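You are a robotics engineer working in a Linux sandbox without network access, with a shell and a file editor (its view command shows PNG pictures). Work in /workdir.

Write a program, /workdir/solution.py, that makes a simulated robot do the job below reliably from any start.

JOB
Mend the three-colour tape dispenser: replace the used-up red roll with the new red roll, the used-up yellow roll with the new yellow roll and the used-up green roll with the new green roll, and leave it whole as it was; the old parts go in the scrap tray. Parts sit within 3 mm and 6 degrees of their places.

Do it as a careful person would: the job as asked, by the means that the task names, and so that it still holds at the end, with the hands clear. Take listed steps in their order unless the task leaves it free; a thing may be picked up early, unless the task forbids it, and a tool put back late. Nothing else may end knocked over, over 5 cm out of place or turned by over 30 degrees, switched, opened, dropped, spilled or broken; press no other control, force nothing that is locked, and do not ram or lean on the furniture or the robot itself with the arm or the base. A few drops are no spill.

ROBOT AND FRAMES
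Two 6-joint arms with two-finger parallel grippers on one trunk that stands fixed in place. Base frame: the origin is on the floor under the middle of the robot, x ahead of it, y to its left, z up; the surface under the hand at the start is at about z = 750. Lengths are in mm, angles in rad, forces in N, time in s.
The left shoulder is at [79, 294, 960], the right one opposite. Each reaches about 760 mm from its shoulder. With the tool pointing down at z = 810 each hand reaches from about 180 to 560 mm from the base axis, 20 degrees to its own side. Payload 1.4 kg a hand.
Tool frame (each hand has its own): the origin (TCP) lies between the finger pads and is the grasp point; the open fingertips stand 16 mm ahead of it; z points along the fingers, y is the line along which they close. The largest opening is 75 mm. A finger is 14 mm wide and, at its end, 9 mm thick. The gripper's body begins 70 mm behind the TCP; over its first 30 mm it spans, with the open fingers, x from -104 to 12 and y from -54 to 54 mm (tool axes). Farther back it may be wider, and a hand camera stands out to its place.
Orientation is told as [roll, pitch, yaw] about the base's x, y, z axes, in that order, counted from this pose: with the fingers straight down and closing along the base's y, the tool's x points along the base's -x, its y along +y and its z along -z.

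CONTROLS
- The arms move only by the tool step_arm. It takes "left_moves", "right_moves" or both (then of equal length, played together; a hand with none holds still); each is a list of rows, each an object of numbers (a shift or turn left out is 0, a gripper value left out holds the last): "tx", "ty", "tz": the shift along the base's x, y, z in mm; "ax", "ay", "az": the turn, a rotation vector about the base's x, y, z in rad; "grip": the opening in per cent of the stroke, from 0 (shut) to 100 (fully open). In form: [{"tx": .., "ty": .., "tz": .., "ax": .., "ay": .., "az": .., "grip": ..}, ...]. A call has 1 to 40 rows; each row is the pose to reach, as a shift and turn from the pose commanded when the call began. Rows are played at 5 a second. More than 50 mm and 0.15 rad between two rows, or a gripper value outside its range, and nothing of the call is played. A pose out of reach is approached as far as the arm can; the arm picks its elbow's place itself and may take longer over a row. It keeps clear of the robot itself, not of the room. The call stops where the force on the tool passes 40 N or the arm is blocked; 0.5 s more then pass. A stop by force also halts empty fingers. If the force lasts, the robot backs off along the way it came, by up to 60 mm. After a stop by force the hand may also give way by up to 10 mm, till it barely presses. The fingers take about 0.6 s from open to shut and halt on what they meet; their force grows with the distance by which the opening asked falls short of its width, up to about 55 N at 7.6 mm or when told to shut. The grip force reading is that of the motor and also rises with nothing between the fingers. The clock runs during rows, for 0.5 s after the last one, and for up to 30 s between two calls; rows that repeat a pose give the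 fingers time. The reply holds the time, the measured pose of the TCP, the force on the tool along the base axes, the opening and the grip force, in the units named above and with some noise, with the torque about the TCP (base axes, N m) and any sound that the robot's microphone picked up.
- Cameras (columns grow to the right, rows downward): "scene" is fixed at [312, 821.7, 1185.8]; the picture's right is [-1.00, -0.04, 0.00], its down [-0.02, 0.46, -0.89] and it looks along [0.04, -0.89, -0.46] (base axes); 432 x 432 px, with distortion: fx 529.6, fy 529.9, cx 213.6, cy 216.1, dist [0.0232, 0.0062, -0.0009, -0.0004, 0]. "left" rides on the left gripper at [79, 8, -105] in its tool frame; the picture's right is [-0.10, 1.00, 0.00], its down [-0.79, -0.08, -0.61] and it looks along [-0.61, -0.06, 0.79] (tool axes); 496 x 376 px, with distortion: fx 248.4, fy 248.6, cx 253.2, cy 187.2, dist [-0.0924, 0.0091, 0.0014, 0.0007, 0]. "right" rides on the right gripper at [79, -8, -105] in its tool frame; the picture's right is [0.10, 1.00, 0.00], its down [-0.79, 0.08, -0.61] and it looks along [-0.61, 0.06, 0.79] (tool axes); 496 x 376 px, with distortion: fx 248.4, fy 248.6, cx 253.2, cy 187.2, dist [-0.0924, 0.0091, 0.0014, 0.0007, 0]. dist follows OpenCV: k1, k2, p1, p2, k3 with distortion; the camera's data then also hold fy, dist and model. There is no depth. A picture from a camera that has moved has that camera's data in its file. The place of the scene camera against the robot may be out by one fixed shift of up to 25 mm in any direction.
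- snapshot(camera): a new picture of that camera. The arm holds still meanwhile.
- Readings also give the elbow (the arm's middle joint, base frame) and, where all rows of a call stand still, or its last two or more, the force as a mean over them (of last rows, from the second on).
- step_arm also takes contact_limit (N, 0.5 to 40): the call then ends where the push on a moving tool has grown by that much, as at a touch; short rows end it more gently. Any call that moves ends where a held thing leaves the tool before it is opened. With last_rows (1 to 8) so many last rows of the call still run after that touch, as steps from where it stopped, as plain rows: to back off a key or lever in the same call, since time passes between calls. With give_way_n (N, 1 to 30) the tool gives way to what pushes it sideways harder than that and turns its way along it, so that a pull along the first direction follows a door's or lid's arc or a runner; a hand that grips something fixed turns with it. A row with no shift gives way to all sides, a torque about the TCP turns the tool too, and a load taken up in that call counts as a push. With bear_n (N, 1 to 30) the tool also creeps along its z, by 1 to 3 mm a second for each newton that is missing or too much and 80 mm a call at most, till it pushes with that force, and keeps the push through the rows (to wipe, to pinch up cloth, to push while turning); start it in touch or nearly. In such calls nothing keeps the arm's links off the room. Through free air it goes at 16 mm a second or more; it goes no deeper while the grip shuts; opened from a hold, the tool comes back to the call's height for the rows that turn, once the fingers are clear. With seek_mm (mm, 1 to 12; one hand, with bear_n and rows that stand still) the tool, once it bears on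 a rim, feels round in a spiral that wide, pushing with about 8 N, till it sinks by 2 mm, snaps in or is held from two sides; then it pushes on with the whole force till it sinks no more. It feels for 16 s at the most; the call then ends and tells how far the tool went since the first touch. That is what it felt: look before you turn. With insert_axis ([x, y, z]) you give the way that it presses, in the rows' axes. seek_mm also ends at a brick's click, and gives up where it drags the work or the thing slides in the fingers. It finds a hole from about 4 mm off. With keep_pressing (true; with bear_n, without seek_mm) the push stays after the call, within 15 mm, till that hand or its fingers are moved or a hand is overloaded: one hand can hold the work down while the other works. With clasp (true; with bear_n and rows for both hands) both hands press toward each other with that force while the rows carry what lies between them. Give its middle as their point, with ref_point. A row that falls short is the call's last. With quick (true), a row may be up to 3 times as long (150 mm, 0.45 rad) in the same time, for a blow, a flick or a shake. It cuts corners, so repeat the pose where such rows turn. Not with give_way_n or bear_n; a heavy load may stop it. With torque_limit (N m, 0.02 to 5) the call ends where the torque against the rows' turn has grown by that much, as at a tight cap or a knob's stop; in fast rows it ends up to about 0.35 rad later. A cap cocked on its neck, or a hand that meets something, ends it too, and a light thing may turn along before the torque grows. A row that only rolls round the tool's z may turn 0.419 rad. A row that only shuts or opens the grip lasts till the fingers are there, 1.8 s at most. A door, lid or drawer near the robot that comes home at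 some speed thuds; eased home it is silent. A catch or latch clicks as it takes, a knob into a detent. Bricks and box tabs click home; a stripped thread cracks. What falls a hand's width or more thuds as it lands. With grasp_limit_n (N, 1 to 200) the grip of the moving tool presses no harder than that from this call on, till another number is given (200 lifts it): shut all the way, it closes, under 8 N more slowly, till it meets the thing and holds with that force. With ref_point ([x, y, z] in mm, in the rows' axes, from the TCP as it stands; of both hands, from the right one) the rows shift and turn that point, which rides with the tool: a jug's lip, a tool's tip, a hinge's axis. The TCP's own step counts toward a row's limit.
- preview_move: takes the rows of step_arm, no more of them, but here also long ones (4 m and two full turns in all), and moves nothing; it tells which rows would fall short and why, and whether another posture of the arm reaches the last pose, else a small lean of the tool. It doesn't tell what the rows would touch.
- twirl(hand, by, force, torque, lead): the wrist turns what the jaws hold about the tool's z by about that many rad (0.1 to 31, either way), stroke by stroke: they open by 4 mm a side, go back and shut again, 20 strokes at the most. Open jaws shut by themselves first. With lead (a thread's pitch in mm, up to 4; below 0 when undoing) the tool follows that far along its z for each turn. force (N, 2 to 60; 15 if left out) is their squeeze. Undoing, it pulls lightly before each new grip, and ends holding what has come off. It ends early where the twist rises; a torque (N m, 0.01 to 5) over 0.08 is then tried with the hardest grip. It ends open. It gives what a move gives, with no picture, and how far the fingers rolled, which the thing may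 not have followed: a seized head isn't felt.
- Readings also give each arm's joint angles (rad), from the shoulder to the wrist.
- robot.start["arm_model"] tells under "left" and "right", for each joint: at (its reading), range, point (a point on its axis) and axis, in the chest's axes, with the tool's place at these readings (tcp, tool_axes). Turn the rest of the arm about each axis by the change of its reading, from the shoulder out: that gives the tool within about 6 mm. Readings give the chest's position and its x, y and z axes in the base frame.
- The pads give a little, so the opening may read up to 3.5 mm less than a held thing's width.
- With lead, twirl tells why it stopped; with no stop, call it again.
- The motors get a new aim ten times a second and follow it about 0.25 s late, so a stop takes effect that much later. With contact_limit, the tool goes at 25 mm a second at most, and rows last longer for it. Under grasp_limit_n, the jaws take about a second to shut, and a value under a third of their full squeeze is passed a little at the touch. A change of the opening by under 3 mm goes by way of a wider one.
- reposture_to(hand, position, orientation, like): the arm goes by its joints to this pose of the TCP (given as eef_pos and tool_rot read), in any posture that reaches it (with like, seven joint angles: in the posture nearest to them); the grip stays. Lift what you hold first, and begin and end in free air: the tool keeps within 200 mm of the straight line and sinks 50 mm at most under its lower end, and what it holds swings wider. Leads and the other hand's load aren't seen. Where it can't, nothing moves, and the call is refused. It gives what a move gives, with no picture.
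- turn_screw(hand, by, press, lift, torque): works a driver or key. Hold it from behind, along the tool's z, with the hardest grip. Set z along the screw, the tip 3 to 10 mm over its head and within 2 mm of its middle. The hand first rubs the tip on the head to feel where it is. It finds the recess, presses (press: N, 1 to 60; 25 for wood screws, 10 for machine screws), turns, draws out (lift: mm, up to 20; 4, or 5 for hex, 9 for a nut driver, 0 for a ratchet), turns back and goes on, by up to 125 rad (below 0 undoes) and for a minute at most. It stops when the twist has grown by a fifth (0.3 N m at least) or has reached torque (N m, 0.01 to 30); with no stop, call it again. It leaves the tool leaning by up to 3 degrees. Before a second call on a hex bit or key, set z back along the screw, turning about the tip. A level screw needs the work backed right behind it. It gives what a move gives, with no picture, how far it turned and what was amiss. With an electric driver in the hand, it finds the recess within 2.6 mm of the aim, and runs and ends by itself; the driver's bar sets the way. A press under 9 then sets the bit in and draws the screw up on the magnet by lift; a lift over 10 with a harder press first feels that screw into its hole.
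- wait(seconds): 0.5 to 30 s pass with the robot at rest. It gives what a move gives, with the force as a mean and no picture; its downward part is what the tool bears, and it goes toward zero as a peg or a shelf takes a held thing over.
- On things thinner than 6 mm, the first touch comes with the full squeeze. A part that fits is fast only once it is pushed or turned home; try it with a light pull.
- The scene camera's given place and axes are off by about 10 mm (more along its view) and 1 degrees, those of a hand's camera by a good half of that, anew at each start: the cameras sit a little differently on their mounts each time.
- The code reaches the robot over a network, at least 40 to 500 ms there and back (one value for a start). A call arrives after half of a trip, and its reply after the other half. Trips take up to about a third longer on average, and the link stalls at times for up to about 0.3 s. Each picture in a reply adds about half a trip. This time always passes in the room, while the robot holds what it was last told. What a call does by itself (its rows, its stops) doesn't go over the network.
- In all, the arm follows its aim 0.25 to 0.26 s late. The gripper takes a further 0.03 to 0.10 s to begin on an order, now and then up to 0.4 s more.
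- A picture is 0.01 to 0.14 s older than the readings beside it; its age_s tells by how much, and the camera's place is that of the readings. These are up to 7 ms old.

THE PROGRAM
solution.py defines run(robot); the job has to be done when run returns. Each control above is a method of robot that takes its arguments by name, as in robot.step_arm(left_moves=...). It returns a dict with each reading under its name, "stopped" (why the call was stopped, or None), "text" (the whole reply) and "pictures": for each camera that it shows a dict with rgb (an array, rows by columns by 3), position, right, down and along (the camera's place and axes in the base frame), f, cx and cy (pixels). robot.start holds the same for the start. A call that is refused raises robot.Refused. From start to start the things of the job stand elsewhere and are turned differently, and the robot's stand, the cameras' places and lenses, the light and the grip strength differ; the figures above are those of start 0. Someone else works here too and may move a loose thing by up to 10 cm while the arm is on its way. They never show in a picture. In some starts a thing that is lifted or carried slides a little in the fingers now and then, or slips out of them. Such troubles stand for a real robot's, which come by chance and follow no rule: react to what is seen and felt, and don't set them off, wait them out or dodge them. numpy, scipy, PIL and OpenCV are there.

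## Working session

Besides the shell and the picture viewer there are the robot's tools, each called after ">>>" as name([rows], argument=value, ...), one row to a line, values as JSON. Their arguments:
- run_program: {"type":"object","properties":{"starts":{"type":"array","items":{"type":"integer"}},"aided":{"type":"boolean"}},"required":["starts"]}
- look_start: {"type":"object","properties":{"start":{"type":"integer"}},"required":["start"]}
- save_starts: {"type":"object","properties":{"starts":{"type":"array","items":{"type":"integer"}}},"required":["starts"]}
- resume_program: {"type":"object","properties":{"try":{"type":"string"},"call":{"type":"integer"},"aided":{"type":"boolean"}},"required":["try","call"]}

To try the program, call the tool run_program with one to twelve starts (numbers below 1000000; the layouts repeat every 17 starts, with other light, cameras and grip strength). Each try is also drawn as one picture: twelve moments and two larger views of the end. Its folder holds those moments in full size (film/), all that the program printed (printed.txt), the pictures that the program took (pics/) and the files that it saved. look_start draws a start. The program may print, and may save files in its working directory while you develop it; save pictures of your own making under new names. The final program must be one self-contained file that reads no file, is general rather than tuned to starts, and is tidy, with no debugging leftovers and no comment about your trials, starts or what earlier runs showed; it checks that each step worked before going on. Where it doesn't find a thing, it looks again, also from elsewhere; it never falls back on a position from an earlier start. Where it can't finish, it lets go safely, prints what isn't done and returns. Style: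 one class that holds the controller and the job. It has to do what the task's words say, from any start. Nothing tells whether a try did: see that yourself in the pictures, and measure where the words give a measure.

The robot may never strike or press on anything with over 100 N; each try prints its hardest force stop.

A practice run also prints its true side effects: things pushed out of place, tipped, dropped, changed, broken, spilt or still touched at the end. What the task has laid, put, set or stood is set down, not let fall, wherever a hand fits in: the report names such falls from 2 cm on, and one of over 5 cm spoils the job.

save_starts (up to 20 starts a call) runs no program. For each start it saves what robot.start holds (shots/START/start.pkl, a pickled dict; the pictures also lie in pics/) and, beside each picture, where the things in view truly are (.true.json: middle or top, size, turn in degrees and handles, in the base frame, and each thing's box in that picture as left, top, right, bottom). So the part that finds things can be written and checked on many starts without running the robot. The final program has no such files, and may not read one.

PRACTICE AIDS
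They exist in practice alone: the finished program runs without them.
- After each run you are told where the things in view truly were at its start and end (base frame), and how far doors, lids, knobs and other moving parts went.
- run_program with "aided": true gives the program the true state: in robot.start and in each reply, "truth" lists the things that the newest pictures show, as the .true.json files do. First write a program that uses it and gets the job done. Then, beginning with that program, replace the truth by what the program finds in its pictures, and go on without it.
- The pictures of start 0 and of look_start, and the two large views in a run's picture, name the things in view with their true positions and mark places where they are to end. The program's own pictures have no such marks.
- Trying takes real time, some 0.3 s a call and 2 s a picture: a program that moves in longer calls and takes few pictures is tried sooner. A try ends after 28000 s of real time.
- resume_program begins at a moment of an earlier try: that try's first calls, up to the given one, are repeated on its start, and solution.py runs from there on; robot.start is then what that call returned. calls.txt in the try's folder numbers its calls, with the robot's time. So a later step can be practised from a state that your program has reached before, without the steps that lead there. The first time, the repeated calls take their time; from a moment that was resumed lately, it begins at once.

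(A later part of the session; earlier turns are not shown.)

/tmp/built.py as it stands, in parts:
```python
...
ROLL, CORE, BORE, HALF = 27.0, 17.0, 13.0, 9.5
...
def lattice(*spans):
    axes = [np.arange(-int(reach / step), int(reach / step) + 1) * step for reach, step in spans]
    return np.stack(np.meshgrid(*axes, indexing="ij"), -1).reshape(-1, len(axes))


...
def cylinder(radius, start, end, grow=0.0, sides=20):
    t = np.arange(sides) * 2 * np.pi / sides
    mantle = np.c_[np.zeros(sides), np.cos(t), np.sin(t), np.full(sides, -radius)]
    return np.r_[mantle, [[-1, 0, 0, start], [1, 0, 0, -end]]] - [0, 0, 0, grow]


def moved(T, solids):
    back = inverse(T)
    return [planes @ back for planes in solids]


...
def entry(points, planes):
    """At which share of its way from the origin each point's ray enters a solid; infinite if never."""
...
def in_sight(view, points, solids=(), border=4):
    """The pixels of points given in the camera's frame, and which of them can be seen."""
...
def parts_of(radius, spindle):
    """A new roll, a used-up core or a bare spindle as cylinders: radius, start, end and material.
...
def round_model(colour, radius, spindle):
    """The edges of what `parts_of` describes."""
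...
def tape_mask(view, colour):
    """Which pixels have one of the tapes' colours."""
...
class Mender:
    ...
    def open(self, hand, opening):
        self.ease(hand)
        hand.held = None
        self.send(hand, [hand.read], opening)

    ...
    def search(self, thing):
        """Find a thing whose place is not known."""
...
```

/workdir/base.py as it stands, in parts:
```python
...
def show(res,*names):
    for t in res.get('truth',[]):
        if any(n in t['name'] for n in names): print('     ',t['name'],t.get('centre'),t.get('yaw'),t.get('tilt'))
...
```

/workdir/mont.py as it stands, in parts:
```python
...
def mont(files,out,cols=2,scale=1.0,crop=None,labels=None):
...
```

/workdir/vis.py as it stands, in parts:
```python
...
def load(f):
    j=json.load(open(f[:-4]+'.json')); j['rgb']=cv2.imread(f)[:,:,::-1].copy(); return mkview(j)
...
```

```bash
cd /workdir; cat dev.py; cat S L C sub.py lk.py t_black2.py t_34.py
```

```text
# development wrapper: logs, overlays and truth comparison around the real program
import glob,os,pickle,time,traceback,sys
SRC=''.join(open(f).read() for f in sorted(glob.glob('/workdir/src/[a-z]_*.py')))
open('/tmp/built.py','w').write(SRC)
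exec(compile(SRC,'/tmp/built.py','exec'))
np.set_printoptions(precision=1,suppress=True,linewidth=200)
BUDGET=620;MAXREC=7
G=Record(rec=0,log=None,n=0,t=0,truth={},view=None,fits=[],calls=[],step='')
def say(*a):
    if G.log: print(f'[{G.n} t{G.t:.0f}]',*a,file=G.log,flush=True)
def draw(v,fits,s=2):
    im=cv2.resize((np.clip(v.image/200,0,1)**.75*255).astype(np.uint8),None,fx=s,fy=s,interpolation=cv2.INTER_CUBIC)
    for f in fits:
        if not hasattr(f,'pixels'): continue
        for q,g in zip(f.pixels,f.good):
            cv2.circle(im,tuple(((q+.5)*s*16-8).astype(int).tolist()),12,(0,255,255) if g else (255,0,255),-1,cv2.LINE_AA,4)
    return im
VIEWS=[]
_fit=fit
def fit(view,model,guess,slack,play,keep=3):
    f=_fit(view,model,guess,slack,play,keep)
    if not hasattr(view,'fits'): view.fits=[];VIEWS.append(view)
    view.fits.append(f);f.guess=guess
    return f
def flush(keep=0):
    while len(VIEWS)>keep:
        v=VIEWS.pop(0)
        if hasattr(v,'n'): cv2.imwrite(f'dbg/{v.n:03d}_{v.hand.name[0]}.jpg',draw(v,[f for f in v.fits if f.score>.35] or v.fits)[...,::-1],[1,88]);save(G.m,v)
class Spy:
    def __init__(s,r): s.r=r;s.start=r.start;s.Refused=r.Refused;s.keep(r.start)
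    def keep(s,res):
        for t in res.get('truth',[]):
            if 'centre' in t and t['name']!='ribbed spindle': G.truth[t['name']]=t
        sp=[t for t in res.get('truth',[]) if t['name']=='ribbed spindle']
        if 'truth' in res: G.spindles=sp;G.fresh=res['truth']
        G.t=res.get('t',G.t)
    def __getattr__(s,k):
        def call(**kw):
            if G.n>=BUDGET: raise KeyboardInterrupt('budget')
            res=getattr(s.r,k)(**kw);G.n+=1;s.keep(res)
            odd=[l[:200] for l in res['text'].split('\n') if any(w in l for w in('reach','heard','short','left the','slip','meet'))]
            if odd or res.get('stopped'): say('!!',k,res.get('stopped'),odd)
            G.calls.append((k,kw,{a:b for a,b in res.items() if a!='pictures'}))
            return res
        return call
def tru(name):
    t=G.truth.get(name);return None if t is None else np.array(t['centre'])
def desc(T): return f'{T[:3,3]} ax{np.round(T[:3,0]*100).astype(int)}'
class Dev(Mender):
    def view_from(s,hand,picture):
        v=super().view_from(hand,picture);v.n=G.n;v.picture=picture;v.truth=getattr(G,'fresh',None);return v
    def learn(s,view,found):
        b=s.belief.copy();seen=view.camera@found.T
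        stands=pose(turn(Z*b[38]),(*b[36:38],795))
        super().learn(view,found)
        say(f'  learn {view.hand.name} v{view.n} {found.score:.2f}/{found.count} miss',seen[:3,3]-stands[:3,3],np.degrees(turn_of(seen@inverse(stands))),'REJECTED' if (b==s.belief).all() else '')
    def look(s,hand):
        before=hand.holds if hand.held else None
        v=super().look(hand)
        if hand.held:
            f=v.fits[0];raw=hand.camera@f.T
            say(f'  held {hand.held.name} {f.score:.2f}/{f.count}',desc(raw),'was',desc(before),'w',hand.width,'sp',hand.held.spindle)
        v.step=G.step;v.held=hand.held and hand.held.name;v.holds=getattr(hand,'holds',None)
        return v
    def measure(s,view,model,guess,slack,play,keep=3):
        f=super().measure(view,model,guess,slack,play,keep)
        if sys._getframe(1).f_code.co_name not in('<listcomp>','best'): say(f'  measure v{getattr(view,"n","")} {f.score:.2f}/{f.count}',desc(f.place),'off',f.place[:3,3]-guess[:3,3],f'{angle(f.place[:3,0],guess[:3,0]):.1f}deg')
        return f
    def settle(s,hand,T,*a,**k):
        n=G.n;ok=super().settle(hand,T,*a,**k);now=s.tool(hand)
        say(f'  settle {hand.name} {G.n-n} calls err',now[:3,3]-T[:3,3],f'{np.degrees(apart(now,T)[1]):.1f}deg',ok);return ok
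    def shut(s,hand,force,width):
        ok=super().shut(hand,force,width);say(f'  shut {hand.name} for {width} w',hand.width,ok,'other moved',s.tool(hand.other)[:3,3]-getattr(s,'p0',s.tool(hand.other)[:3,3]) if G.step in('meet',) else '');return ok
    def meeting(s,holder,grips,width):
        p=super().meeting(holder,grips,width)
        say('  meeting',p and (desc(p.place),f'room {hands_apart(inverse(holder.holds),holder.width,p.T,width):.1f} body {bodies_apart(inverse(holder.holds),p.T):.1f} grip',desc(inverse(p.T)),'q',solve(holder.arm,p.place@inverse(holder.holds)),solve(holder.other.arm,p.place@p.T)));return p
    def approach(s,hand,T,gaps,way=Z):
        s.p0=s.tool(hand.other)[:3,3]
        super().approach(hand,T,gaps,way)
        if gaps: say(f'  approach {hand.name} to {gaps[-1]} err',s.tool(hand)[:3,3]-T[:3,3]-way*gaps[-1],'q3 %.2f'%hand.q[2])
    def spot(s,view,thing,near,*a):
        f=super().spot(view,thing,near,*a)
        if not a:
            b=f or max(s.fits,key=lambda f:f.score*f.count*f.paint**4,default=None)
            say(f'  spot v{view.n} {thing.name}','FOUND' if f else 'none',b and f'{desc(b.place)} sp {b.spindle} {b.score:.2f}/{b.count} paint {b.paint:.2f}')
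            if not hasattr(view,'fits'): view.fits=[];VIEWS.append(view)
            if b and hasattr(b,'pixels'): b.guess=b.T;view.fits.append(b)
        return f
    def recover(s):
        G.rec+=1
        if not isinstance(sys.exc_info()[1],(Trouble,type(None))): say('Error',traceback.format_exc()[-700:])
        if G.rec>MAXREC: say('RECOVER',sys.exc_info()[1]);raise KeyboardInterrupt('too many recoveries')
        say('RECOVER',sys.exc_info()[1]);say('  truth',[(t['name'],t['centre'],t.get('tilt')) for t in getattr(G,'fresh',[]) if any(k in t['name'] for k in('red','yellow','green','ribbed')) and 'centre' in t and abs(t['centre'][2]-795)>1]);super().recover();say('  holds',[(h.held and h.held.name,h.width) for h in s.hands])
def save(s,v):
    hand=v.hand
    pickle.dump(dict(picture=v.picture,hand=hand.name,q=v.q,width=v.width,other=v.other,camera=v.camera,mount=hand.camera,solids=v.solids,truth=v.truth,step=getattr(v,'step',''),
        held=getattr(v,'held',None),holds=getattr(v,'holds',None),fits=[(f.T,f.guess,f.score,f.count) for f in getattr(v,'fits',[])],dispenser=s.dispenser),open(f'dbg/{v.n:03d}_{hand.name[0]}.pkl','wb'))
def traced(name):
    base=getattr(Mender,name)
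    def f(s,*a,**k):
        G.step=name;say('==',name,*[getattr(x,'name',x) for x in a if isinstance(x,str) or hasattr(x,'name')])
        try: r=base(s,*a,**k)
        except Trouble as e: raise
        if name=='share_work': say('  keeper',s.keeper.name)
        if name=='survey':
            for h in s.hands:
                say('cam',h.name,h.camera[:3,3],'terms',np.degrees(s.belief[h.terms]).round(2).tolist())
            say('dispenser',desc(s.dispenser),tru('used-up yellow roll'),'tray',s.tray is not None and desc(s.tray),tru('scrap tray'))
            for c in COLOURS: say(c,s.rolls[c].place is not None and s.rolls[c].place[:3,3],tru(c+' roll'))
            cv2.imwrite('dbg/bare.png',np.uint8(255-s.relief()[::-1,::-1]*3))
        flush(2);return r
    setattr(Dev,name,f)
for name in STEPS if 'STEPS' in globals() else 'survey hand_over meet scrap draw_spindle thread seat push_home inspect search pick put_down set_aside find_tray share_work'.split():
    if hasattr(Mender,name): traced(name)
def run(robot):
    os.makedirs('dbg',exist_ok=True);G.log=open('log.txt','w');t0=time.process_time()
    m=Dev(Spy(robot));G.m=m
    try: m.mend()
    except Trouble as e: say('END',e)
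    except KeyboardInterrupt as e: say('ABORT',e)
    except Exception: say(traceback.format_exc()[-900:])
    say('DONE' if all(t.done for t in m.things[:6]) else 'UNFINISHED');flush();pickle.dump(G.calls,open('calls.pkl','wb'));say('cpu',time.process_time()-t0)
#!/usr/bin/env python3
# anomalies of a run: S run[:start]
import sys,glob,re,numpy as np
r,s=(sys.argv[1]+':*').split(':')[:2]
for d in sorted(glob.glob(f'/workdir/runs/{int(r):03d}_start{s}'),key=lambda d:int(d.split('start')[-1])):
    L=open(d+'/log.txt').read().split('\n');step='';out=[];ins=[];col=[]
    for l in L:
        if '==' in l: step=l.split('==')[1].strip()[:26]
        vec=lambda key:np.array(re.search(key+r' \[([^\]]*)\]',l).group(1).split(),float)
        m=re.search(r' (\d\.\d\d)/(\d+)',l);odd=False
        if 'RECOVER' in l or 'ABORT' in l or 'Traceback' in l or 'Error' in l or 'REJECTED' in l or ' spot ' in l or '== search' in l or '== set_aside' in l or 'keeper right' in l: odd=True
        elif '!!' in l: odd=not re.search(r"None \['heard: (pop|snap)'\]",l)
        elif 'shut right for 30' in l: col.append('+' if 'True' in l else '-')
        elif 'shut' in l: odd='False' in l
        elif 'settle' in l: odd='False' in l or norm>7 if (norm:=np.linalg.norm(vec('err'))) else False
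        elif 'approach' in l: odd=np.linalg.norm(vec('err'))>4.5
        elif 'measure' in l and m:
            odd=float(m.group(1))<.62 or np.linalg.norm(vec('off'))>15
            if 'inspect' in step: ins.append(f"{m.group(1)} {np.linalg.norm(vec('off')):.1f}mm {l.split()[-1]}")
        elif ' held ' in l and m:
            a=np.array(re.findall(r'(?<!ax)\[([^\]t]*)\]',l)[0].split(),float);odd=float(m.group(1))<.56 or np.linalg.norm(a-vec('was'))>5.5
        if odd: out.append(f'   {step:26}|'+re.sub(r'\s+',' ',l)[:150])
    print(d.split('/')[-1],L[-3:-1],'collar',''.join(col).replace('++','+'),'inspect',ins);print('\n'.join(out[:int(sys.argv[2]) if len(sys.argv)>2 else 30]))
#!/bin/bash
# show the log of a run: L run[:start] [from] [count]
r=${1%%:*}; s=${1#*:}; [ "$s" = "$1" ] && s='*'
grep -v "  learn\|cam \|0 calls" runs/$(printf %03d $((10#$r)))_start$s/log.txt | tail -n +${2:-1} | head -n ${3:-500} | cut -c1-170
#!/usr/bin/env python3
# calls of a run: C run first last
import sys,glob,pickle,numpy as np
np.set_printoptions(precision=1,suppress=True,linewidth=200)
c=pickle.load(open(glob.glob(f'/workdir/runs/{int(sys.argv[1].split(":")[0]):03d}_start{(sys.argv[1]+":*").split(":")[1]}/calls.pkl')[0],'rb'))
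names=sys.argv[4:]
for i in range(int(sys.argv[2])-1,min(len(c),int(sys.argv[3]))):
    k,kw,r=c[i]
    if 't' not in r:
        print(i+1,k,[(t['name'],t['centre'],t.get('tilt')) for t in r.get('truth',[]) if any(n in t['name'] for n in names) and 'centre' in t]);continue
    mv=[(h,len(kw[h+'_moves']),np.array([kw[h+'_moves'][-1][a] for a in('tx','ty','tz')]),kw[h+'_moves'][0].get('grip')) for h in('left','right') if h+'_moves' in kw]
    print(i+1,f"t{r['t']:.0f}",*[f'{h[0]}{n} {d} g{g if g is None else round(g)}' for h,n,d,g in mv],'|',*[f"{h[0].upper()} {np.array(r[h+'_eef_pos'])} F{np.array(r[h+'_force']).round().astype(int)} w{r[h+'_gripper_width']}" for h in('left','right')],r['stopped'] or '')
def sub(p,a,b):
    p=p if p[0]=='/' else '/workdir/'+p;s=open(p).read();assert a in s,(p,a);open(p,'w').write(s.replace(a,b,1))
def between(p,a,b,new):
    p=p if p[0]=='/' else '/workdir/'+p;s=open(p).read();i=s.index(a);j=s.index(b,i) if b else len(s);open(p,'w').write(s[:i]+new+s[j:])
# offline helper: load a saved look and try fits on it
import pickle,sys,numpy as np,cv2
import dev
from dev import *
def load(p):
    d=pickle.load(open(p,'rb'));v=make_view(d['picture']);v.camera=d['camera'];v.solids=list(d['solids']);v.d=d;return v
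def show(v,items,out,s=6,box=None,pad=45):
    im=cv2.resize((np.clip(v.image/200,0,1)**.6*255).astype(np.uint8),None,fx=s,fy=s,interpolation=cv2.INTER_CUBIC)
    allp=[]
    for it in items:
        if isinstance(it,tuple):
            p,px,n,c=visible_edges(v,it[0],it[1]);good=[None]*len(px)
        else:
            if not hasattr(it,'pixels'): continue
            px,good=it.pixels,it.good
        allp+=list(px)
        for q,g in zip(px,good):
            cv2.circle(im,tuple(((q+.5)*s*16-8).astype(int).tolist()),24,(255,255,0) if g is None else (0,255,255) if g else (255,0,255),-1,cv2.LINE_AA,4)
    if box is None:
        c=np.mean(allp,0);box=[c[0]-pad,c[1]-pad,c[0]+pad,c[1]+pad]
    x0,y0,x1,y1=[max(0,int(b*s)) for b in box]
    im=im[y0:y1,x0:x1]
    if out: cv2.imwrite(out,im[...,::-1])
    return im
import glob,re,sys,collections
from lk import *
import dev
def sample(view,parts,T,step=1.5):
    rays = T[:3, 3] + lattice((42, step), (42, step), (0, 1))
    shares = np.array([entry(rays, planes) for planes in moved(T, [cylinder(*part[:3]) for part in parts])])
    hit = np.isfinite(shares.min(0))
    pixels, seen = in_sight(view, rays[hit] * shares.min(0)[hit, None])
    c,r=np.rint(pixels[seen]).astype(int).T
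    return np.array([p[3] for p in parts])[shares.argmin(0)[hit][seen]],view.image[r,c]
def feats(v,radius,T,out=0):
    mat,col=sample(v,parts_of(radius,out),T)
    b=col[mat=='black'];ring=col[mat!='black'];card=col[mat=='card']
    if len(b)<20 or len(card)<5: return None
    return [np.percentile(b.mean(1),60)/np.percentile(ring.max(1),70),np.percentile(b.mean(1),60)/np.percentile(card.mean(1),75),np.percentile(b.mean(1),80)/np.percentile(card.mean(1),75)]
if __name__=='__main__':
  res=collections.defaultdict(list)
  for d in sorted(glob.glob('runs/02[345]_start*')):
    for l in open(d+'/log.txt'):
        m=re.search(r'^\[(\d+).* held (new|used-up) (\w+) roll (\d\.\d\d).* sp (\S+)',l)
        if not m: continue
        f=glob.glob(f'{d}/dbg/{int(m.group(1)):03d}_*.pkl')
        if not f or float(m.group(4))<.5: continue
        v=load(f[0]);radius=ROLL if m.group(2)=='new' else CORE;T=v.d['fits'][0][0]
        v.solids=v.solids[:9]
        a=v.d['holds'][:3,0];kind=m.group(2)[0]+(' top' if abs(a[2])>.68 else ' 113' if a[0]<0 else ' -67')+(' none' if m.group(5)=='None' else '')
        x=feats(v,radius,T)
        if x: res[kind].append((*x,f[0][5:]))
  for k,r in sorted(res.items()):
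    a=np.array([x[:3] for x in r]);print(k,len(a),*[np.percentile(a[:,j],[0,5,50,95,100]).round(2).tolist() for j in range(3)])
from t_black2 import *
import json
from PIL import Image
def pic(p):
    j=json.load(open(p+'.json'));j['rgb']=np.array(Image.open(p+'.png').convert('RGB'));return j
def handview(p,hand,width):
    v=make_view(pic(p));v.solids=moved(inverse(nominal_camera(hand)),hand_solids(width,1.)[:3]);return v
if __name__=='__main__':
  for n in('161','181','186','189','144_r','147_r','126_r'):
    hand='right' if n[-1]=='r' else 'left'
    v=handview(f'runs/026_start34/pics/{n[:3]}_{hand}',hand,53);g=inverse(nominal_camera(hand))@(ROLL_GRIPS[1] if hand=='left' else TOP_GRIPS[0])
    masks=paint_masks(v,'red');o=n
    T=dev._fit(v,round_model('red',ROLL,None),g,12,.15).T
    for sp in(0,6,15,None):
        f=dev._fit(v,round_model('red',ROLL,sp),T,8,.15);o+=f' | {sp} {f.score:.2f}/{f.count} p{paint_match(v,masks,parts_of(ROLL,sp),f.T):.2f}'
    print(o,np.round(feats(v,ROLL,T),2).tolist())
```

```bash
cd /workdir; cat runs/026_start34/printed.txt; ls runs/026_start34/pics/*.png | sed 's/.*\///' | tr '\n' ' '; echo; sed -n 1,3p runs/026_start34/calls.txt | cut -c1-250; wc -l runs/026_start34/calls.txt; cat mont.py
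```

```text
the right arm stopped: stopped in row 7 (right hand): the held thing left the tool; the commanded pose is now the measured one
the spindle has come loose in the new green roll
the new green roll is caught on an edge
the new green roll is caught on an edge
000_left.png 000_right.png 000_scene.png 005_right.png 008_right.png 010_right.png 013_right.png 015_right.png 018_left.png 020_left.png 023_left.png 027_left.png 030_left.png 033_right.png 035_right.png 045_right.png 048_right.png 059_left.png 068_left.png 071_left.png 073_right.png 077_right.png 087_left.png 091_left.png 099_left.png 103_right.png 106_right.png 118_right.png 126_right.png 134_right.png 137_right.png 144_right.png 147_right.png 149_left.png 152_left.png 161_left.png 164_right.png 167_right.png 181_left.png 186_left.png 189_left.png 203_left.png 206_left.png 214_left.png 217_left.png 219_right.png 222_right.png 232_left.png 236_left.png 243_left.png 246_right.png 250_right.png 261_right.png 272_right.png 274_right.png 276_left.png 279_left.png 288_left.png 290_right.png 293_right.png 301_left.png 305_left.png 308_left.png 322_left.png 325_left.png 332_left.png 336_left.png 338_right.png 341_right.png 350_left.png 354_left.png 361_left.png 364_right.png 367_right.png 379_right.png 386_right.png 388_right.png 390_left.png 394_left.png 402_left.png 404_right.png 407_right.png 415_left.png 419_left.png 422_left.png 441_left.png 443_right.png 446_right.png 453_left.png 458_left.png 461_left.png 478_left.png 487_left.png 494_left.png 496_left.png 499_left.png 513_left.png 516_left.png 529_left.png 
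1 4.4 s step_arm
2 8.4 s step_arm
3 11.5 s step_arm
482 runs/026_start34/calls.txt
import sys
from PIL import Image, ImageDraw
def mont(files,out,cols=2,scale=1.0,crop=None,labels=None):
    ims=[Image.open(f).convert('RGB') if isinstance(f,str) else Image.fromarray(f) for f in files]
    if crop: ims=[i.crop(crop) for i in ims]
    ims=[i.resize((int(i.width*scale),int(i.height*scale)),Image.BICUBIC) for i in ims]
    w=max(i.width for i in ims);h=max(i.height for i in ims)
    W=Image.new('RGB',(w*cols,h*((len(ims)+cols-1)//cols)))
    for k,i in enumerate(ims):
        lab=labels[k] if labels else (files[k].split('/')[-1] if isinstance(files[k],str) else str(k))
        ImageDraw.Draw(i).text((3,3),lab,fill=(255,255,0))
        W.paste(i,((k%cols)*w,(k//cols)*h))
    W.save(out)
if __name__=='__main__':
    out,cols,scale=sys.argv[1],int(sys.argv[2]),float(sys.argv[3])
    fs=sys.argv[4:]; crop=None
    if ',' in fs[0]: crop=tuple(map(int,fs[0].split(','))); fs=fs[1:]
    mont(fs,out,cols,scale,crop)
```

```bash
cd /workdir; P=runs/026_start34/pics; python3 mont.py v/m.jpg 4 0.95 $P/{394,402,415,419,422,441,453,458,461,478,487,494,496,499,513,516}_left.png
```

```text
(no output)
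```

View /workdir/v/m.jpg

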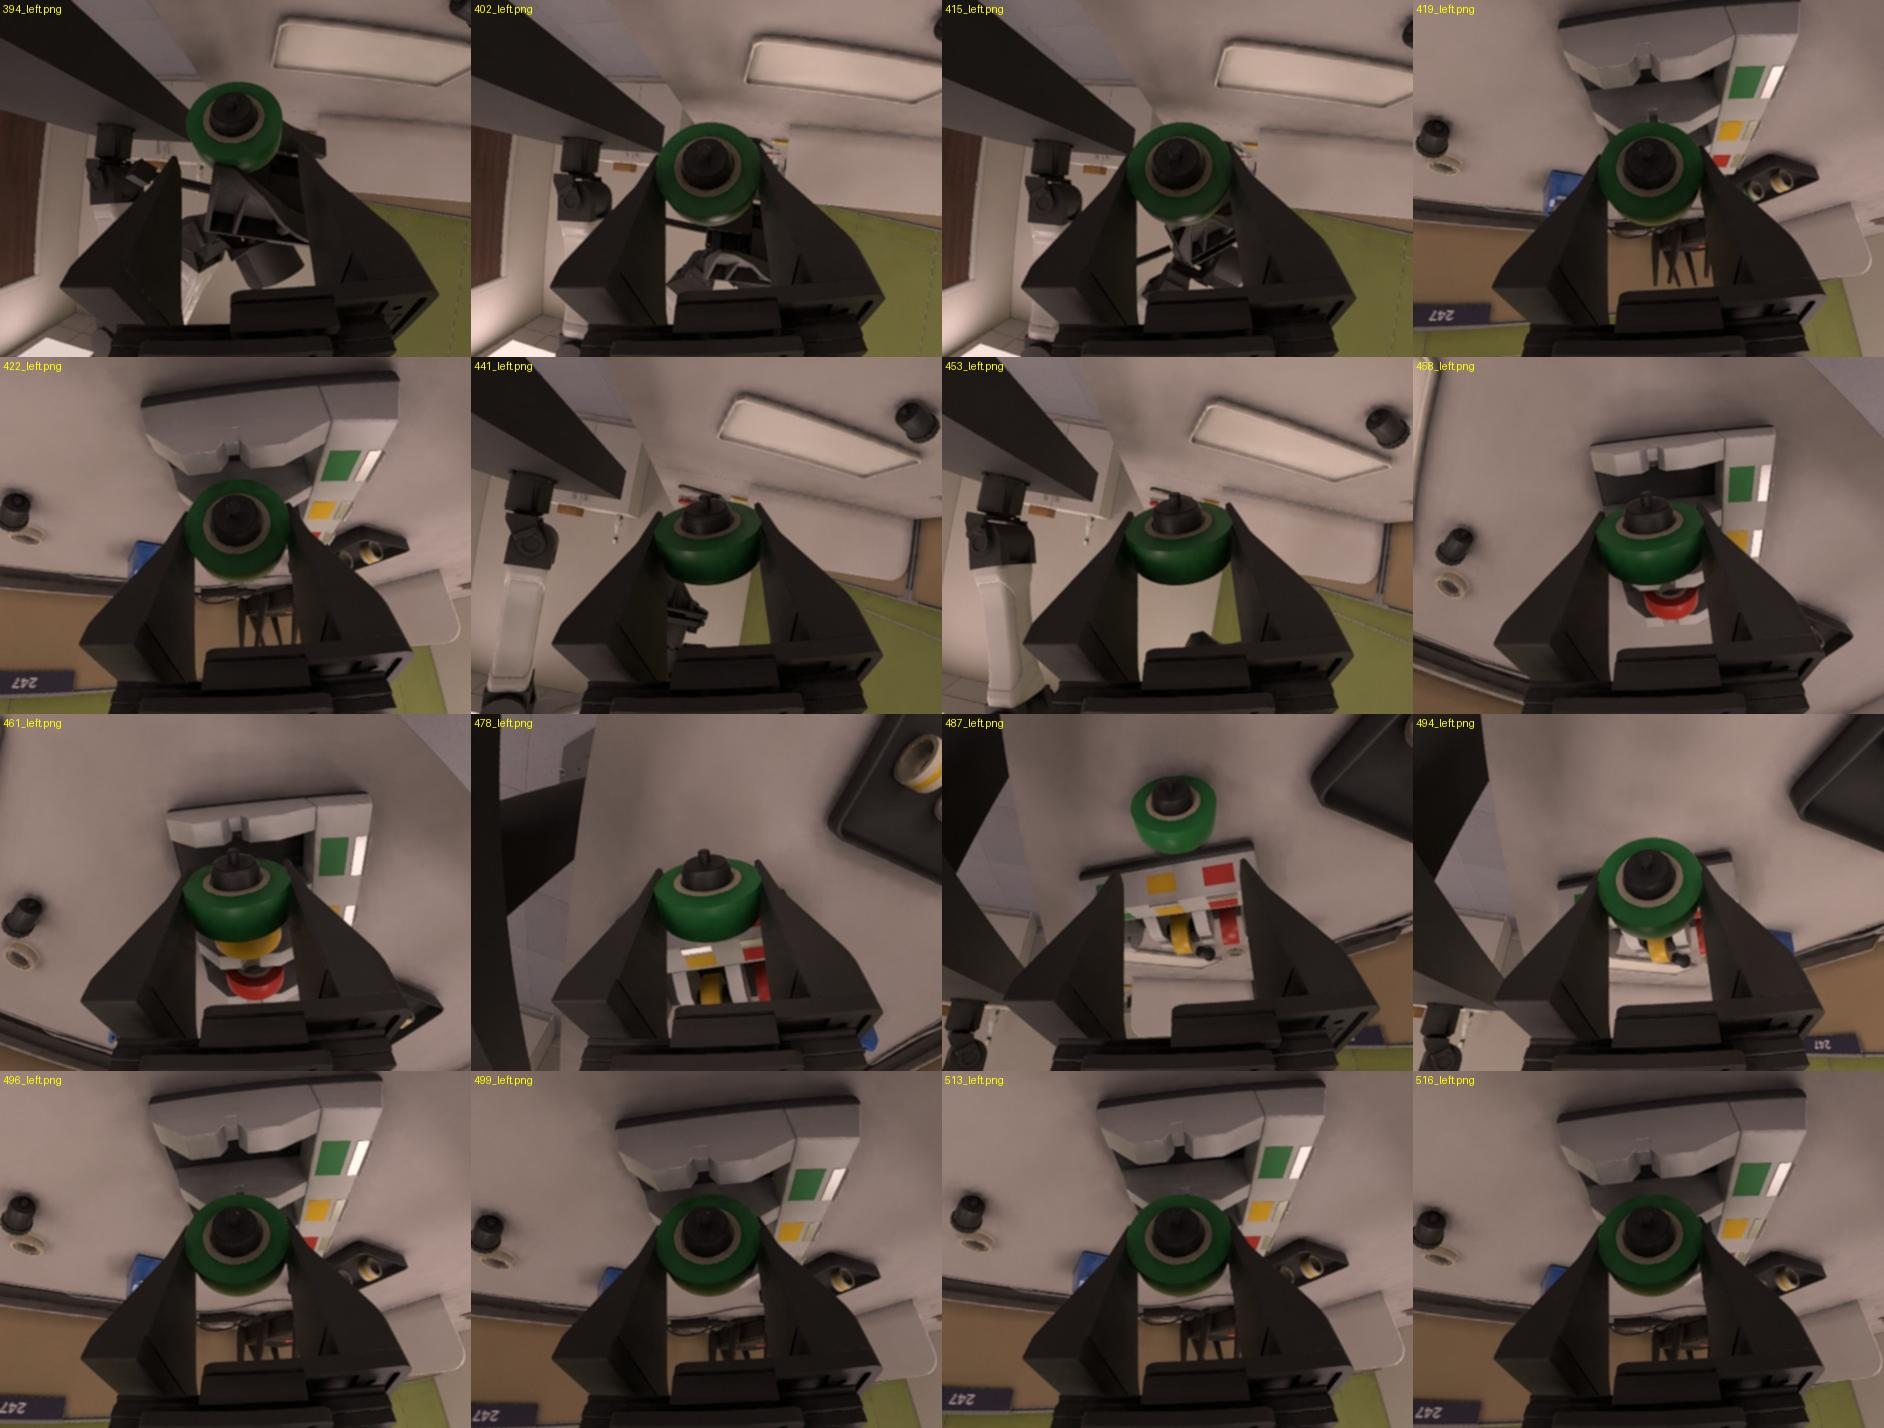

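```bash
cd /workdir; P=runs/026_start34/pics; python3 mont.py v/m.jpg 4 1.8 130,60,380,280 $P/{118,126,134,137,144,147}_right.png $P/{149,152}_left.png; ls runs/026_start34; python3 -c "
import json;j=json.load(open('shots/0/pics/000_right.true.json')) if 0 else None" ; ls shots/0/pics
```

```text
calls.txt
film
film.png
pics
printed.txt
solution.py
000_left.json
000_left.png
000_left.true.json
000_right.json
000_right.png
000_right.true.json
000_scene.json
000_scene.png
000_scene.true.json
```

View /workdir/v/m.jpg

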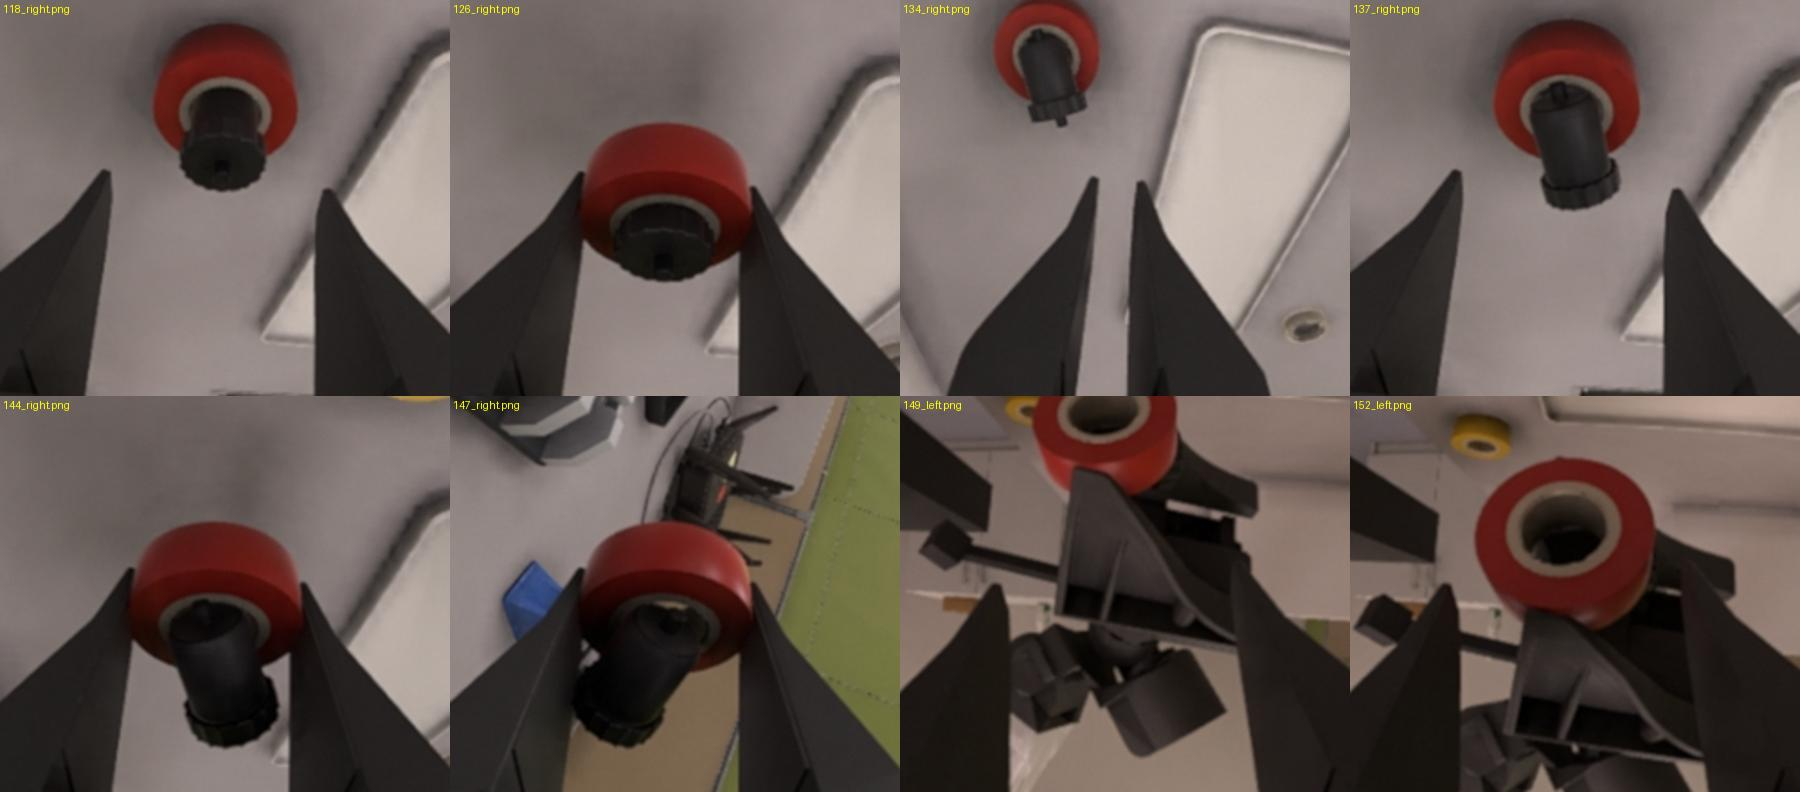

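```bash
cd /workdir; cat > t_paint.py <<'EOF'
import glob,re,sys,collections
from t_34 import *
def shares(view,colour,parts,T,lo=.42,hi=.58):
    rays = T[:3, 3] + lattice((42, 2), (42, 2), (0, 1))
    sh = np.array([entry(rays, planes) for planes in moved(T, [cylinder(*part[:3]) for part in parts])])
    hit = np.isfinite(sh.min(0))
    pixels, seen = in_sight(view, rays[hit] * sh.min(0)[hit, None])
    c,r=np.rint(pixels[seen]).astype(int).T
    mat=np.array([p[3] for p in parts])[sh.argmin(0)[hit][seen]]
    col=view.image[r,c]
    if not hasattr(view,'tm'): view.tm=tape_mask(view,colour)
    tape=view.tm[r,c];near=(cv2.dilate(np.uint8(view.tm),np.ones((3,3)))>0)[r,c]
    ring=(mat=='tape')|(mat=='card')
    level=np.percentile(col[ring].max(1),70) if ring.sum()>10 else 120
    g=col.mean(1)/level
    ok={'tape':near,'card':~tape&(g>lo),'black':~tape&(g<hi),'air':~tape&(g>lo)}
    return {m:(ok[m][mat==m].mean(),(mat==m).sum()) for m in ok if (mat==m).sum()>0},level
if __name__=='__main__':
  res=collections.defaultdict(list)
  for d in sorted(glob.glob('runs/02[345]_start*')):
    for l in open(d+'/log.txt'):
        m=re.search(r'^\[(\d+).* held (new|used-up) (\w+) roll (\d\.\d\d).* sp (\S+)',l)
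        if not m: continue
        f=glob.glob(f'{d}/dbg/{int(m.group(1)):03d}_*.pkl')
        if not f or float(m.group(4))<.5: continue
        v=load(f[0]);radius=ROLL if m.group(2)=='new' else CORE;T=v.d['fits'][0][0]
        v.solids=v.solids[:9];sp=None if m.group(5)=='None' else float(m.group(5))
        a=v.d['holds'][:3,0];kind=m.group(2)[0]+(' top' if abs(a[2])>.68 else ' 113' if a[0]<0 else ' -67')+(' none' if sp is None else '')
        for s in ([sp,0] if sp is None else [sp,None]):
            x,level=shares(v,m.group(3),parts_of(radius,s),T)
            for mt,(sh,n) in x.items(): res[kind,'true' if s==sp else 'wrong',mt].append((sh,n,f[0][5:]))
  for k,r in sorted(res.items()):
    a=np.array([x[:2] for x in r]);print(k,len(a),np.percentile(a[:,0],[0,3,50,97,100]).round(2).tolist(),'n',int(np.median(a[:,1])),min(r)[2] if k[1]=='true' else '')
EOF
python3 t_paint.py
```

```text
('n -67', 'true', 'black') 177 [0.87, 0.9, 0.95, 0.99, 1.0] n 217 025_start23/dbg/590_l.pkl
('n -67', 'true', 'card') 177 [0.22, 0.32, 0.9, 1.0, 1.0] n 28 025_start12/dbg/430_l.pkl
('n -67', 'true', 'tape') 177 [0.68, 0.83, 0.91, 0.96, 0.97] n 377 025_start16/dbg/587_l.pkl
('n -67', 'wrong', 'air') 177 [0.0, 0.0, 0.0, 0.43, 0.62] n 120 
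('n -67', 'wrong', 'card') 177 [0.14, 0.18, 0.42, 0.78, 0.93] n 83 
('n -67', 'wrong', 'tape') 177 [0.62, 0.78, 0.85, 0.91, 0.91] n 418 
('n 113', 'true', 'black') 36 [0.94, 0.94, 0.98, 0.99, 0.99] n 155 025_start22/dbg/391_l.pkl
('n 113', 'true', 'card') 36 [0.75, 0.77, 0.86, 0.92, 0.92] n 84 025_start12/dbg/158_l.pkl
('n 113', 'true', 'tape') 36 [0.89, 0.89, 0.94, 0.99, 0.99] n 402 025_start20/dbg/484_r.pkl
('n 113', 'wrong', 'air') 36 [0.0, 0.0, 0.01, 0.14, 0.39] n 143 
('n 113', 'wrong', 'card') 36 [0.7, 0.71, 0.78, 0.89, 0.93] n 98 
('n 113', 'wrong', 'tape') 36 [0.89, 0.89, 0.94, 0.99, 0.99] n 402 
('n top', 'true', 'black') 48 [0.47, 0.92, 0.98, 0.99, 1.0] n 183 025_start23/dbg/565_r.pkl
('n top', 'true', 'card') 48 [0.0, 0.0, 0.66, 0.94, 1.0] n 24 025_start20/dbg/357_l.pkl
('n top', 'true', 'tape') 48 [0.66, 0.68, 0.93, 0.97, 0.98] n 378 025_start14/dbg/526_r.pkl
('n top', 'wrong', 'air') 48 [0.0, 0.0, 0.0, 0.16, 0.49] n 93 
('n top', 'wrong', 'card') 48 [0.0, 0.0, 0.35, 0.5, 0.65] n 67 
('n top', 'wrong', 'tape') 48 [0.59, 0.63, 0.84, 0.88, 0.9] n 425 
('n top none', 'true', 'air') 42 [0.02, 0.04, 0.6, 1.0, 1.0] n 89 025_start11/dbg/327_r.pkl
('n top none', 'true', 'card') 42 [0.81, 0.84, 0.98, 1.0, 1.0] n 66 025_start20/dbg/262_l.pkl
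('n top none', 'true', 'tape') 42 [0.73, 0.83, 0.97, 0.99, 0.99] n 422 025_start27/dbg/086_r.pkl
('n top none', 'wrong', 'black') 42 [0.02, 0.06, 0.53, 0.74, 0.82] n 181 
('n top none', 'wrong', 'card') 41 [0.71, 0.82, 1.0, 1.0, 1.0] n 23 
('n top none', 'wrong', 'tape') 42 [0.8, 0.85, 0.97, 0.99, 0.99] n 376 
('u -67', 'true', 'black') 37 [0.31, 0.5, 0.93, 0.99, 1.0] n 226 025_start14/dbg/453_l.pkl
('u -67', 'true', 'card') 37 [0.73, 0.79, 0.93, 0.99, 1.0] n 69 025_start16/dbg/223_l.pkl
('u -67', 'true', 'tape') 37 [0.0, 0.0, 0.81, 1.0, 1.0] n 24 025_start14/dbg/453_l.pkl
('u -67', 'wrong', 'air') 37 [0.03, 0.03, 0.48, 0.94, 0.97] n 130 
('u -67', 'wrong', 'card') 37 [0.59, 0.65, 0.85, 0.97, 0.98] n 126 
('u -67', 'wrong', 'tape') 37 [0.0, 0.0, 0.81, 1.0, 1.0] n 24 
('u -67 none', 'true', 'air') 34 [0.58, 0.61, 0.83, 1.0, 1.0] n 129 025_start15/dbg/069_l.pkl
('u -67 none', 'true', 'card') 34 [0.69, 0.72, 0.85, 0.91, 0.92] n 127 025_start15/dbg/375_l.pkl
('u -67 none', 'true', 'tape') 34 [0.0, 0.09, 0.92, 1.0, 1.0] n 26 025_start14/dbg/078_l.pkl
('u -67 none', 'wrong', 'black') 34 [0.0, 0.0, 0.16, 0.47, 0.55] n 225 
('u -67 none', 'wrong', 'card') 34 [0.57, 0.63, 0.9, 0.94, 0.96] n 70 
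('u -67 none', 'wrong', 'tape') 34 [0.0, 0.09, 0.92, 1.0, 1.0] n 26 
('u 113', 'true', 'black') 14 [0.84, 0.85, 0.92, 0.95, 0.95] n 155 025_start22/dbg/309_l.pkl
('u 113', 'true', 'card') 14 [0.63, 0.67, 0.83, 0.88, 0.88] n 104 025_start20/dbg/280_r.pkl
('u 113', 'true', 'tape') 14 [0.05, 0.06, 0.49, 0.89, 0.91] n 22 025_start22/dbg/052_l.pkl
('u 113', 'wrong', 'air') 14 [0.04, 0.04, 0.1, 0.23, 0.23] n 130 
('u 113', 'wrong', 'card') 14 [0.64, 0.65, 0.77, 0.85, 0.85] n 119 
('u 113', 'wrong', 'tape') 14 [0.05, 0.06, 0.49, 0.89, 0.91] n 22 
('u 113 none', 'true', 'air') 13 [0.74, 0.74, 0.99, 1.0, 1.0] n 133 025_start12/dbg/304_l.pkl
('u 113 none', 'true', 'card') 13 [0.82, 0.82, 0.88, 0.98, 0.98] n 118 025_start22/dbg/196_l.pkl
('u 113 none', 'true', 'tape') 13 [0.09, 0.09, 0.38, 0.68, 0.71] n 21 025_start22/dbg/066_l.pkl
('u 113 none', 'wrong', 'black') 13 [0.0, 0.0, 0.1, 0.34, 0.39] n 155 
('u 113 none', 'wrong', 'card') 13 [0.8, 0.8, 0.87, 0.98, 0.98] n 102 
('u 113 none', 'wrong', 'tape') 13 [0.09, 0.09, 0.38, 0.68, 0.71] n 21 
('u top none', 'true', 'air') 2 [0.17, 0.17, 0.22, 0.26, 0.27] n 98 025_start20/dbg/336_l.pkl
('u top none', 'true', 'card') 2 [0.88, 0.88, 0.89, 0.9, 0.9] n 136 025_start20/dbg/333_l.pkl
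('u top none', 'true', 'tape') 2 [0.89, 0.9, 0.91, 0.92, 0.92] n 38 025_start20/dbg/336_l.pkl
('u top none', 'wrong', 'black') 2 [0.56, 0.57, 0.74, 0.91, 0.92] n 190 
('u top none', 'wrong', 'card') 2 [0.98, 0.98, 0.98, 0.99, 0.99] n 92 
('u top none', 'wrong', 'tape') 2 [0.89, 0.9, 0.91, 0.92, 0.92] n 38 
```

```bash
cd /workdir; cat > t_paint2.py <<'EOF'
from t_paint import *
from mont import mont
out=[]
for d in sorted(glob.glob('runs/02[345]_start*')):
    for l in open(d+'/log.txt'):
        m=re.search(r'^\[(\d+).* held (new|used-up) (\w+) roll (\d\.\d\d).* sp (\S+)',l)
        if not m or m.group(5)=='None': continue
        f=glob.glob(f'{d}/dbg/{int(m.group(1)):03d}_*.pkl')
        if not f: continue
        v=load(f[0]);radius=ROLL if m.group(2)=='new' else CORE;T=v.d['fits'][0][0];v.solids=v.solids[:9]
        x,level=shares(v,m.group(3),parts_of(radius,float(m.group(5))),T)
        if x['black'][0]<.85 or float(m.group(4))<.55:
            lab=f"{f[0][9:]} s{m.group(4)} b{x['black'][0]:.2f} l{level:.0f}";print(lab)
            out.append((show(v,[(round_model(m.group(3),radius,float(m.group(5))),T)],None,s=3,pad=60),lab))
mont([o[0] for o in out][:18],'v/m.jpg',6,.9,labels=[o[1] for o in out])
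EOF
python3 t_paint2.py
```

```text
start12/dbg/435_l.pkl s0.53 b1.00 l50
start14/dbg/245_r.pkl s0.50 b0.98 l72
start14/dbg/453_l.pkl s0.66 b0.31 l26
start14/dbg/470_l.pkl s0.78 b0.48 l31
start14/dbg/526_r.pkl s0.51 b0.95 l43
start16/dbg/587_l.pkl s0.53 b0.96 l35
start20/dbg/357_l.pkl s0.50 b0.98 l96
start22/dbg/309_l.pkl s0.70 b0.84 l40
start23/dbg/510_l.pkl s0.77 b0.67 l75
start23/dbg/565_r.pkl s0.64 b0.47 l48
start23/dbg/596_l.pkl s0.49 b0.87 l46
```

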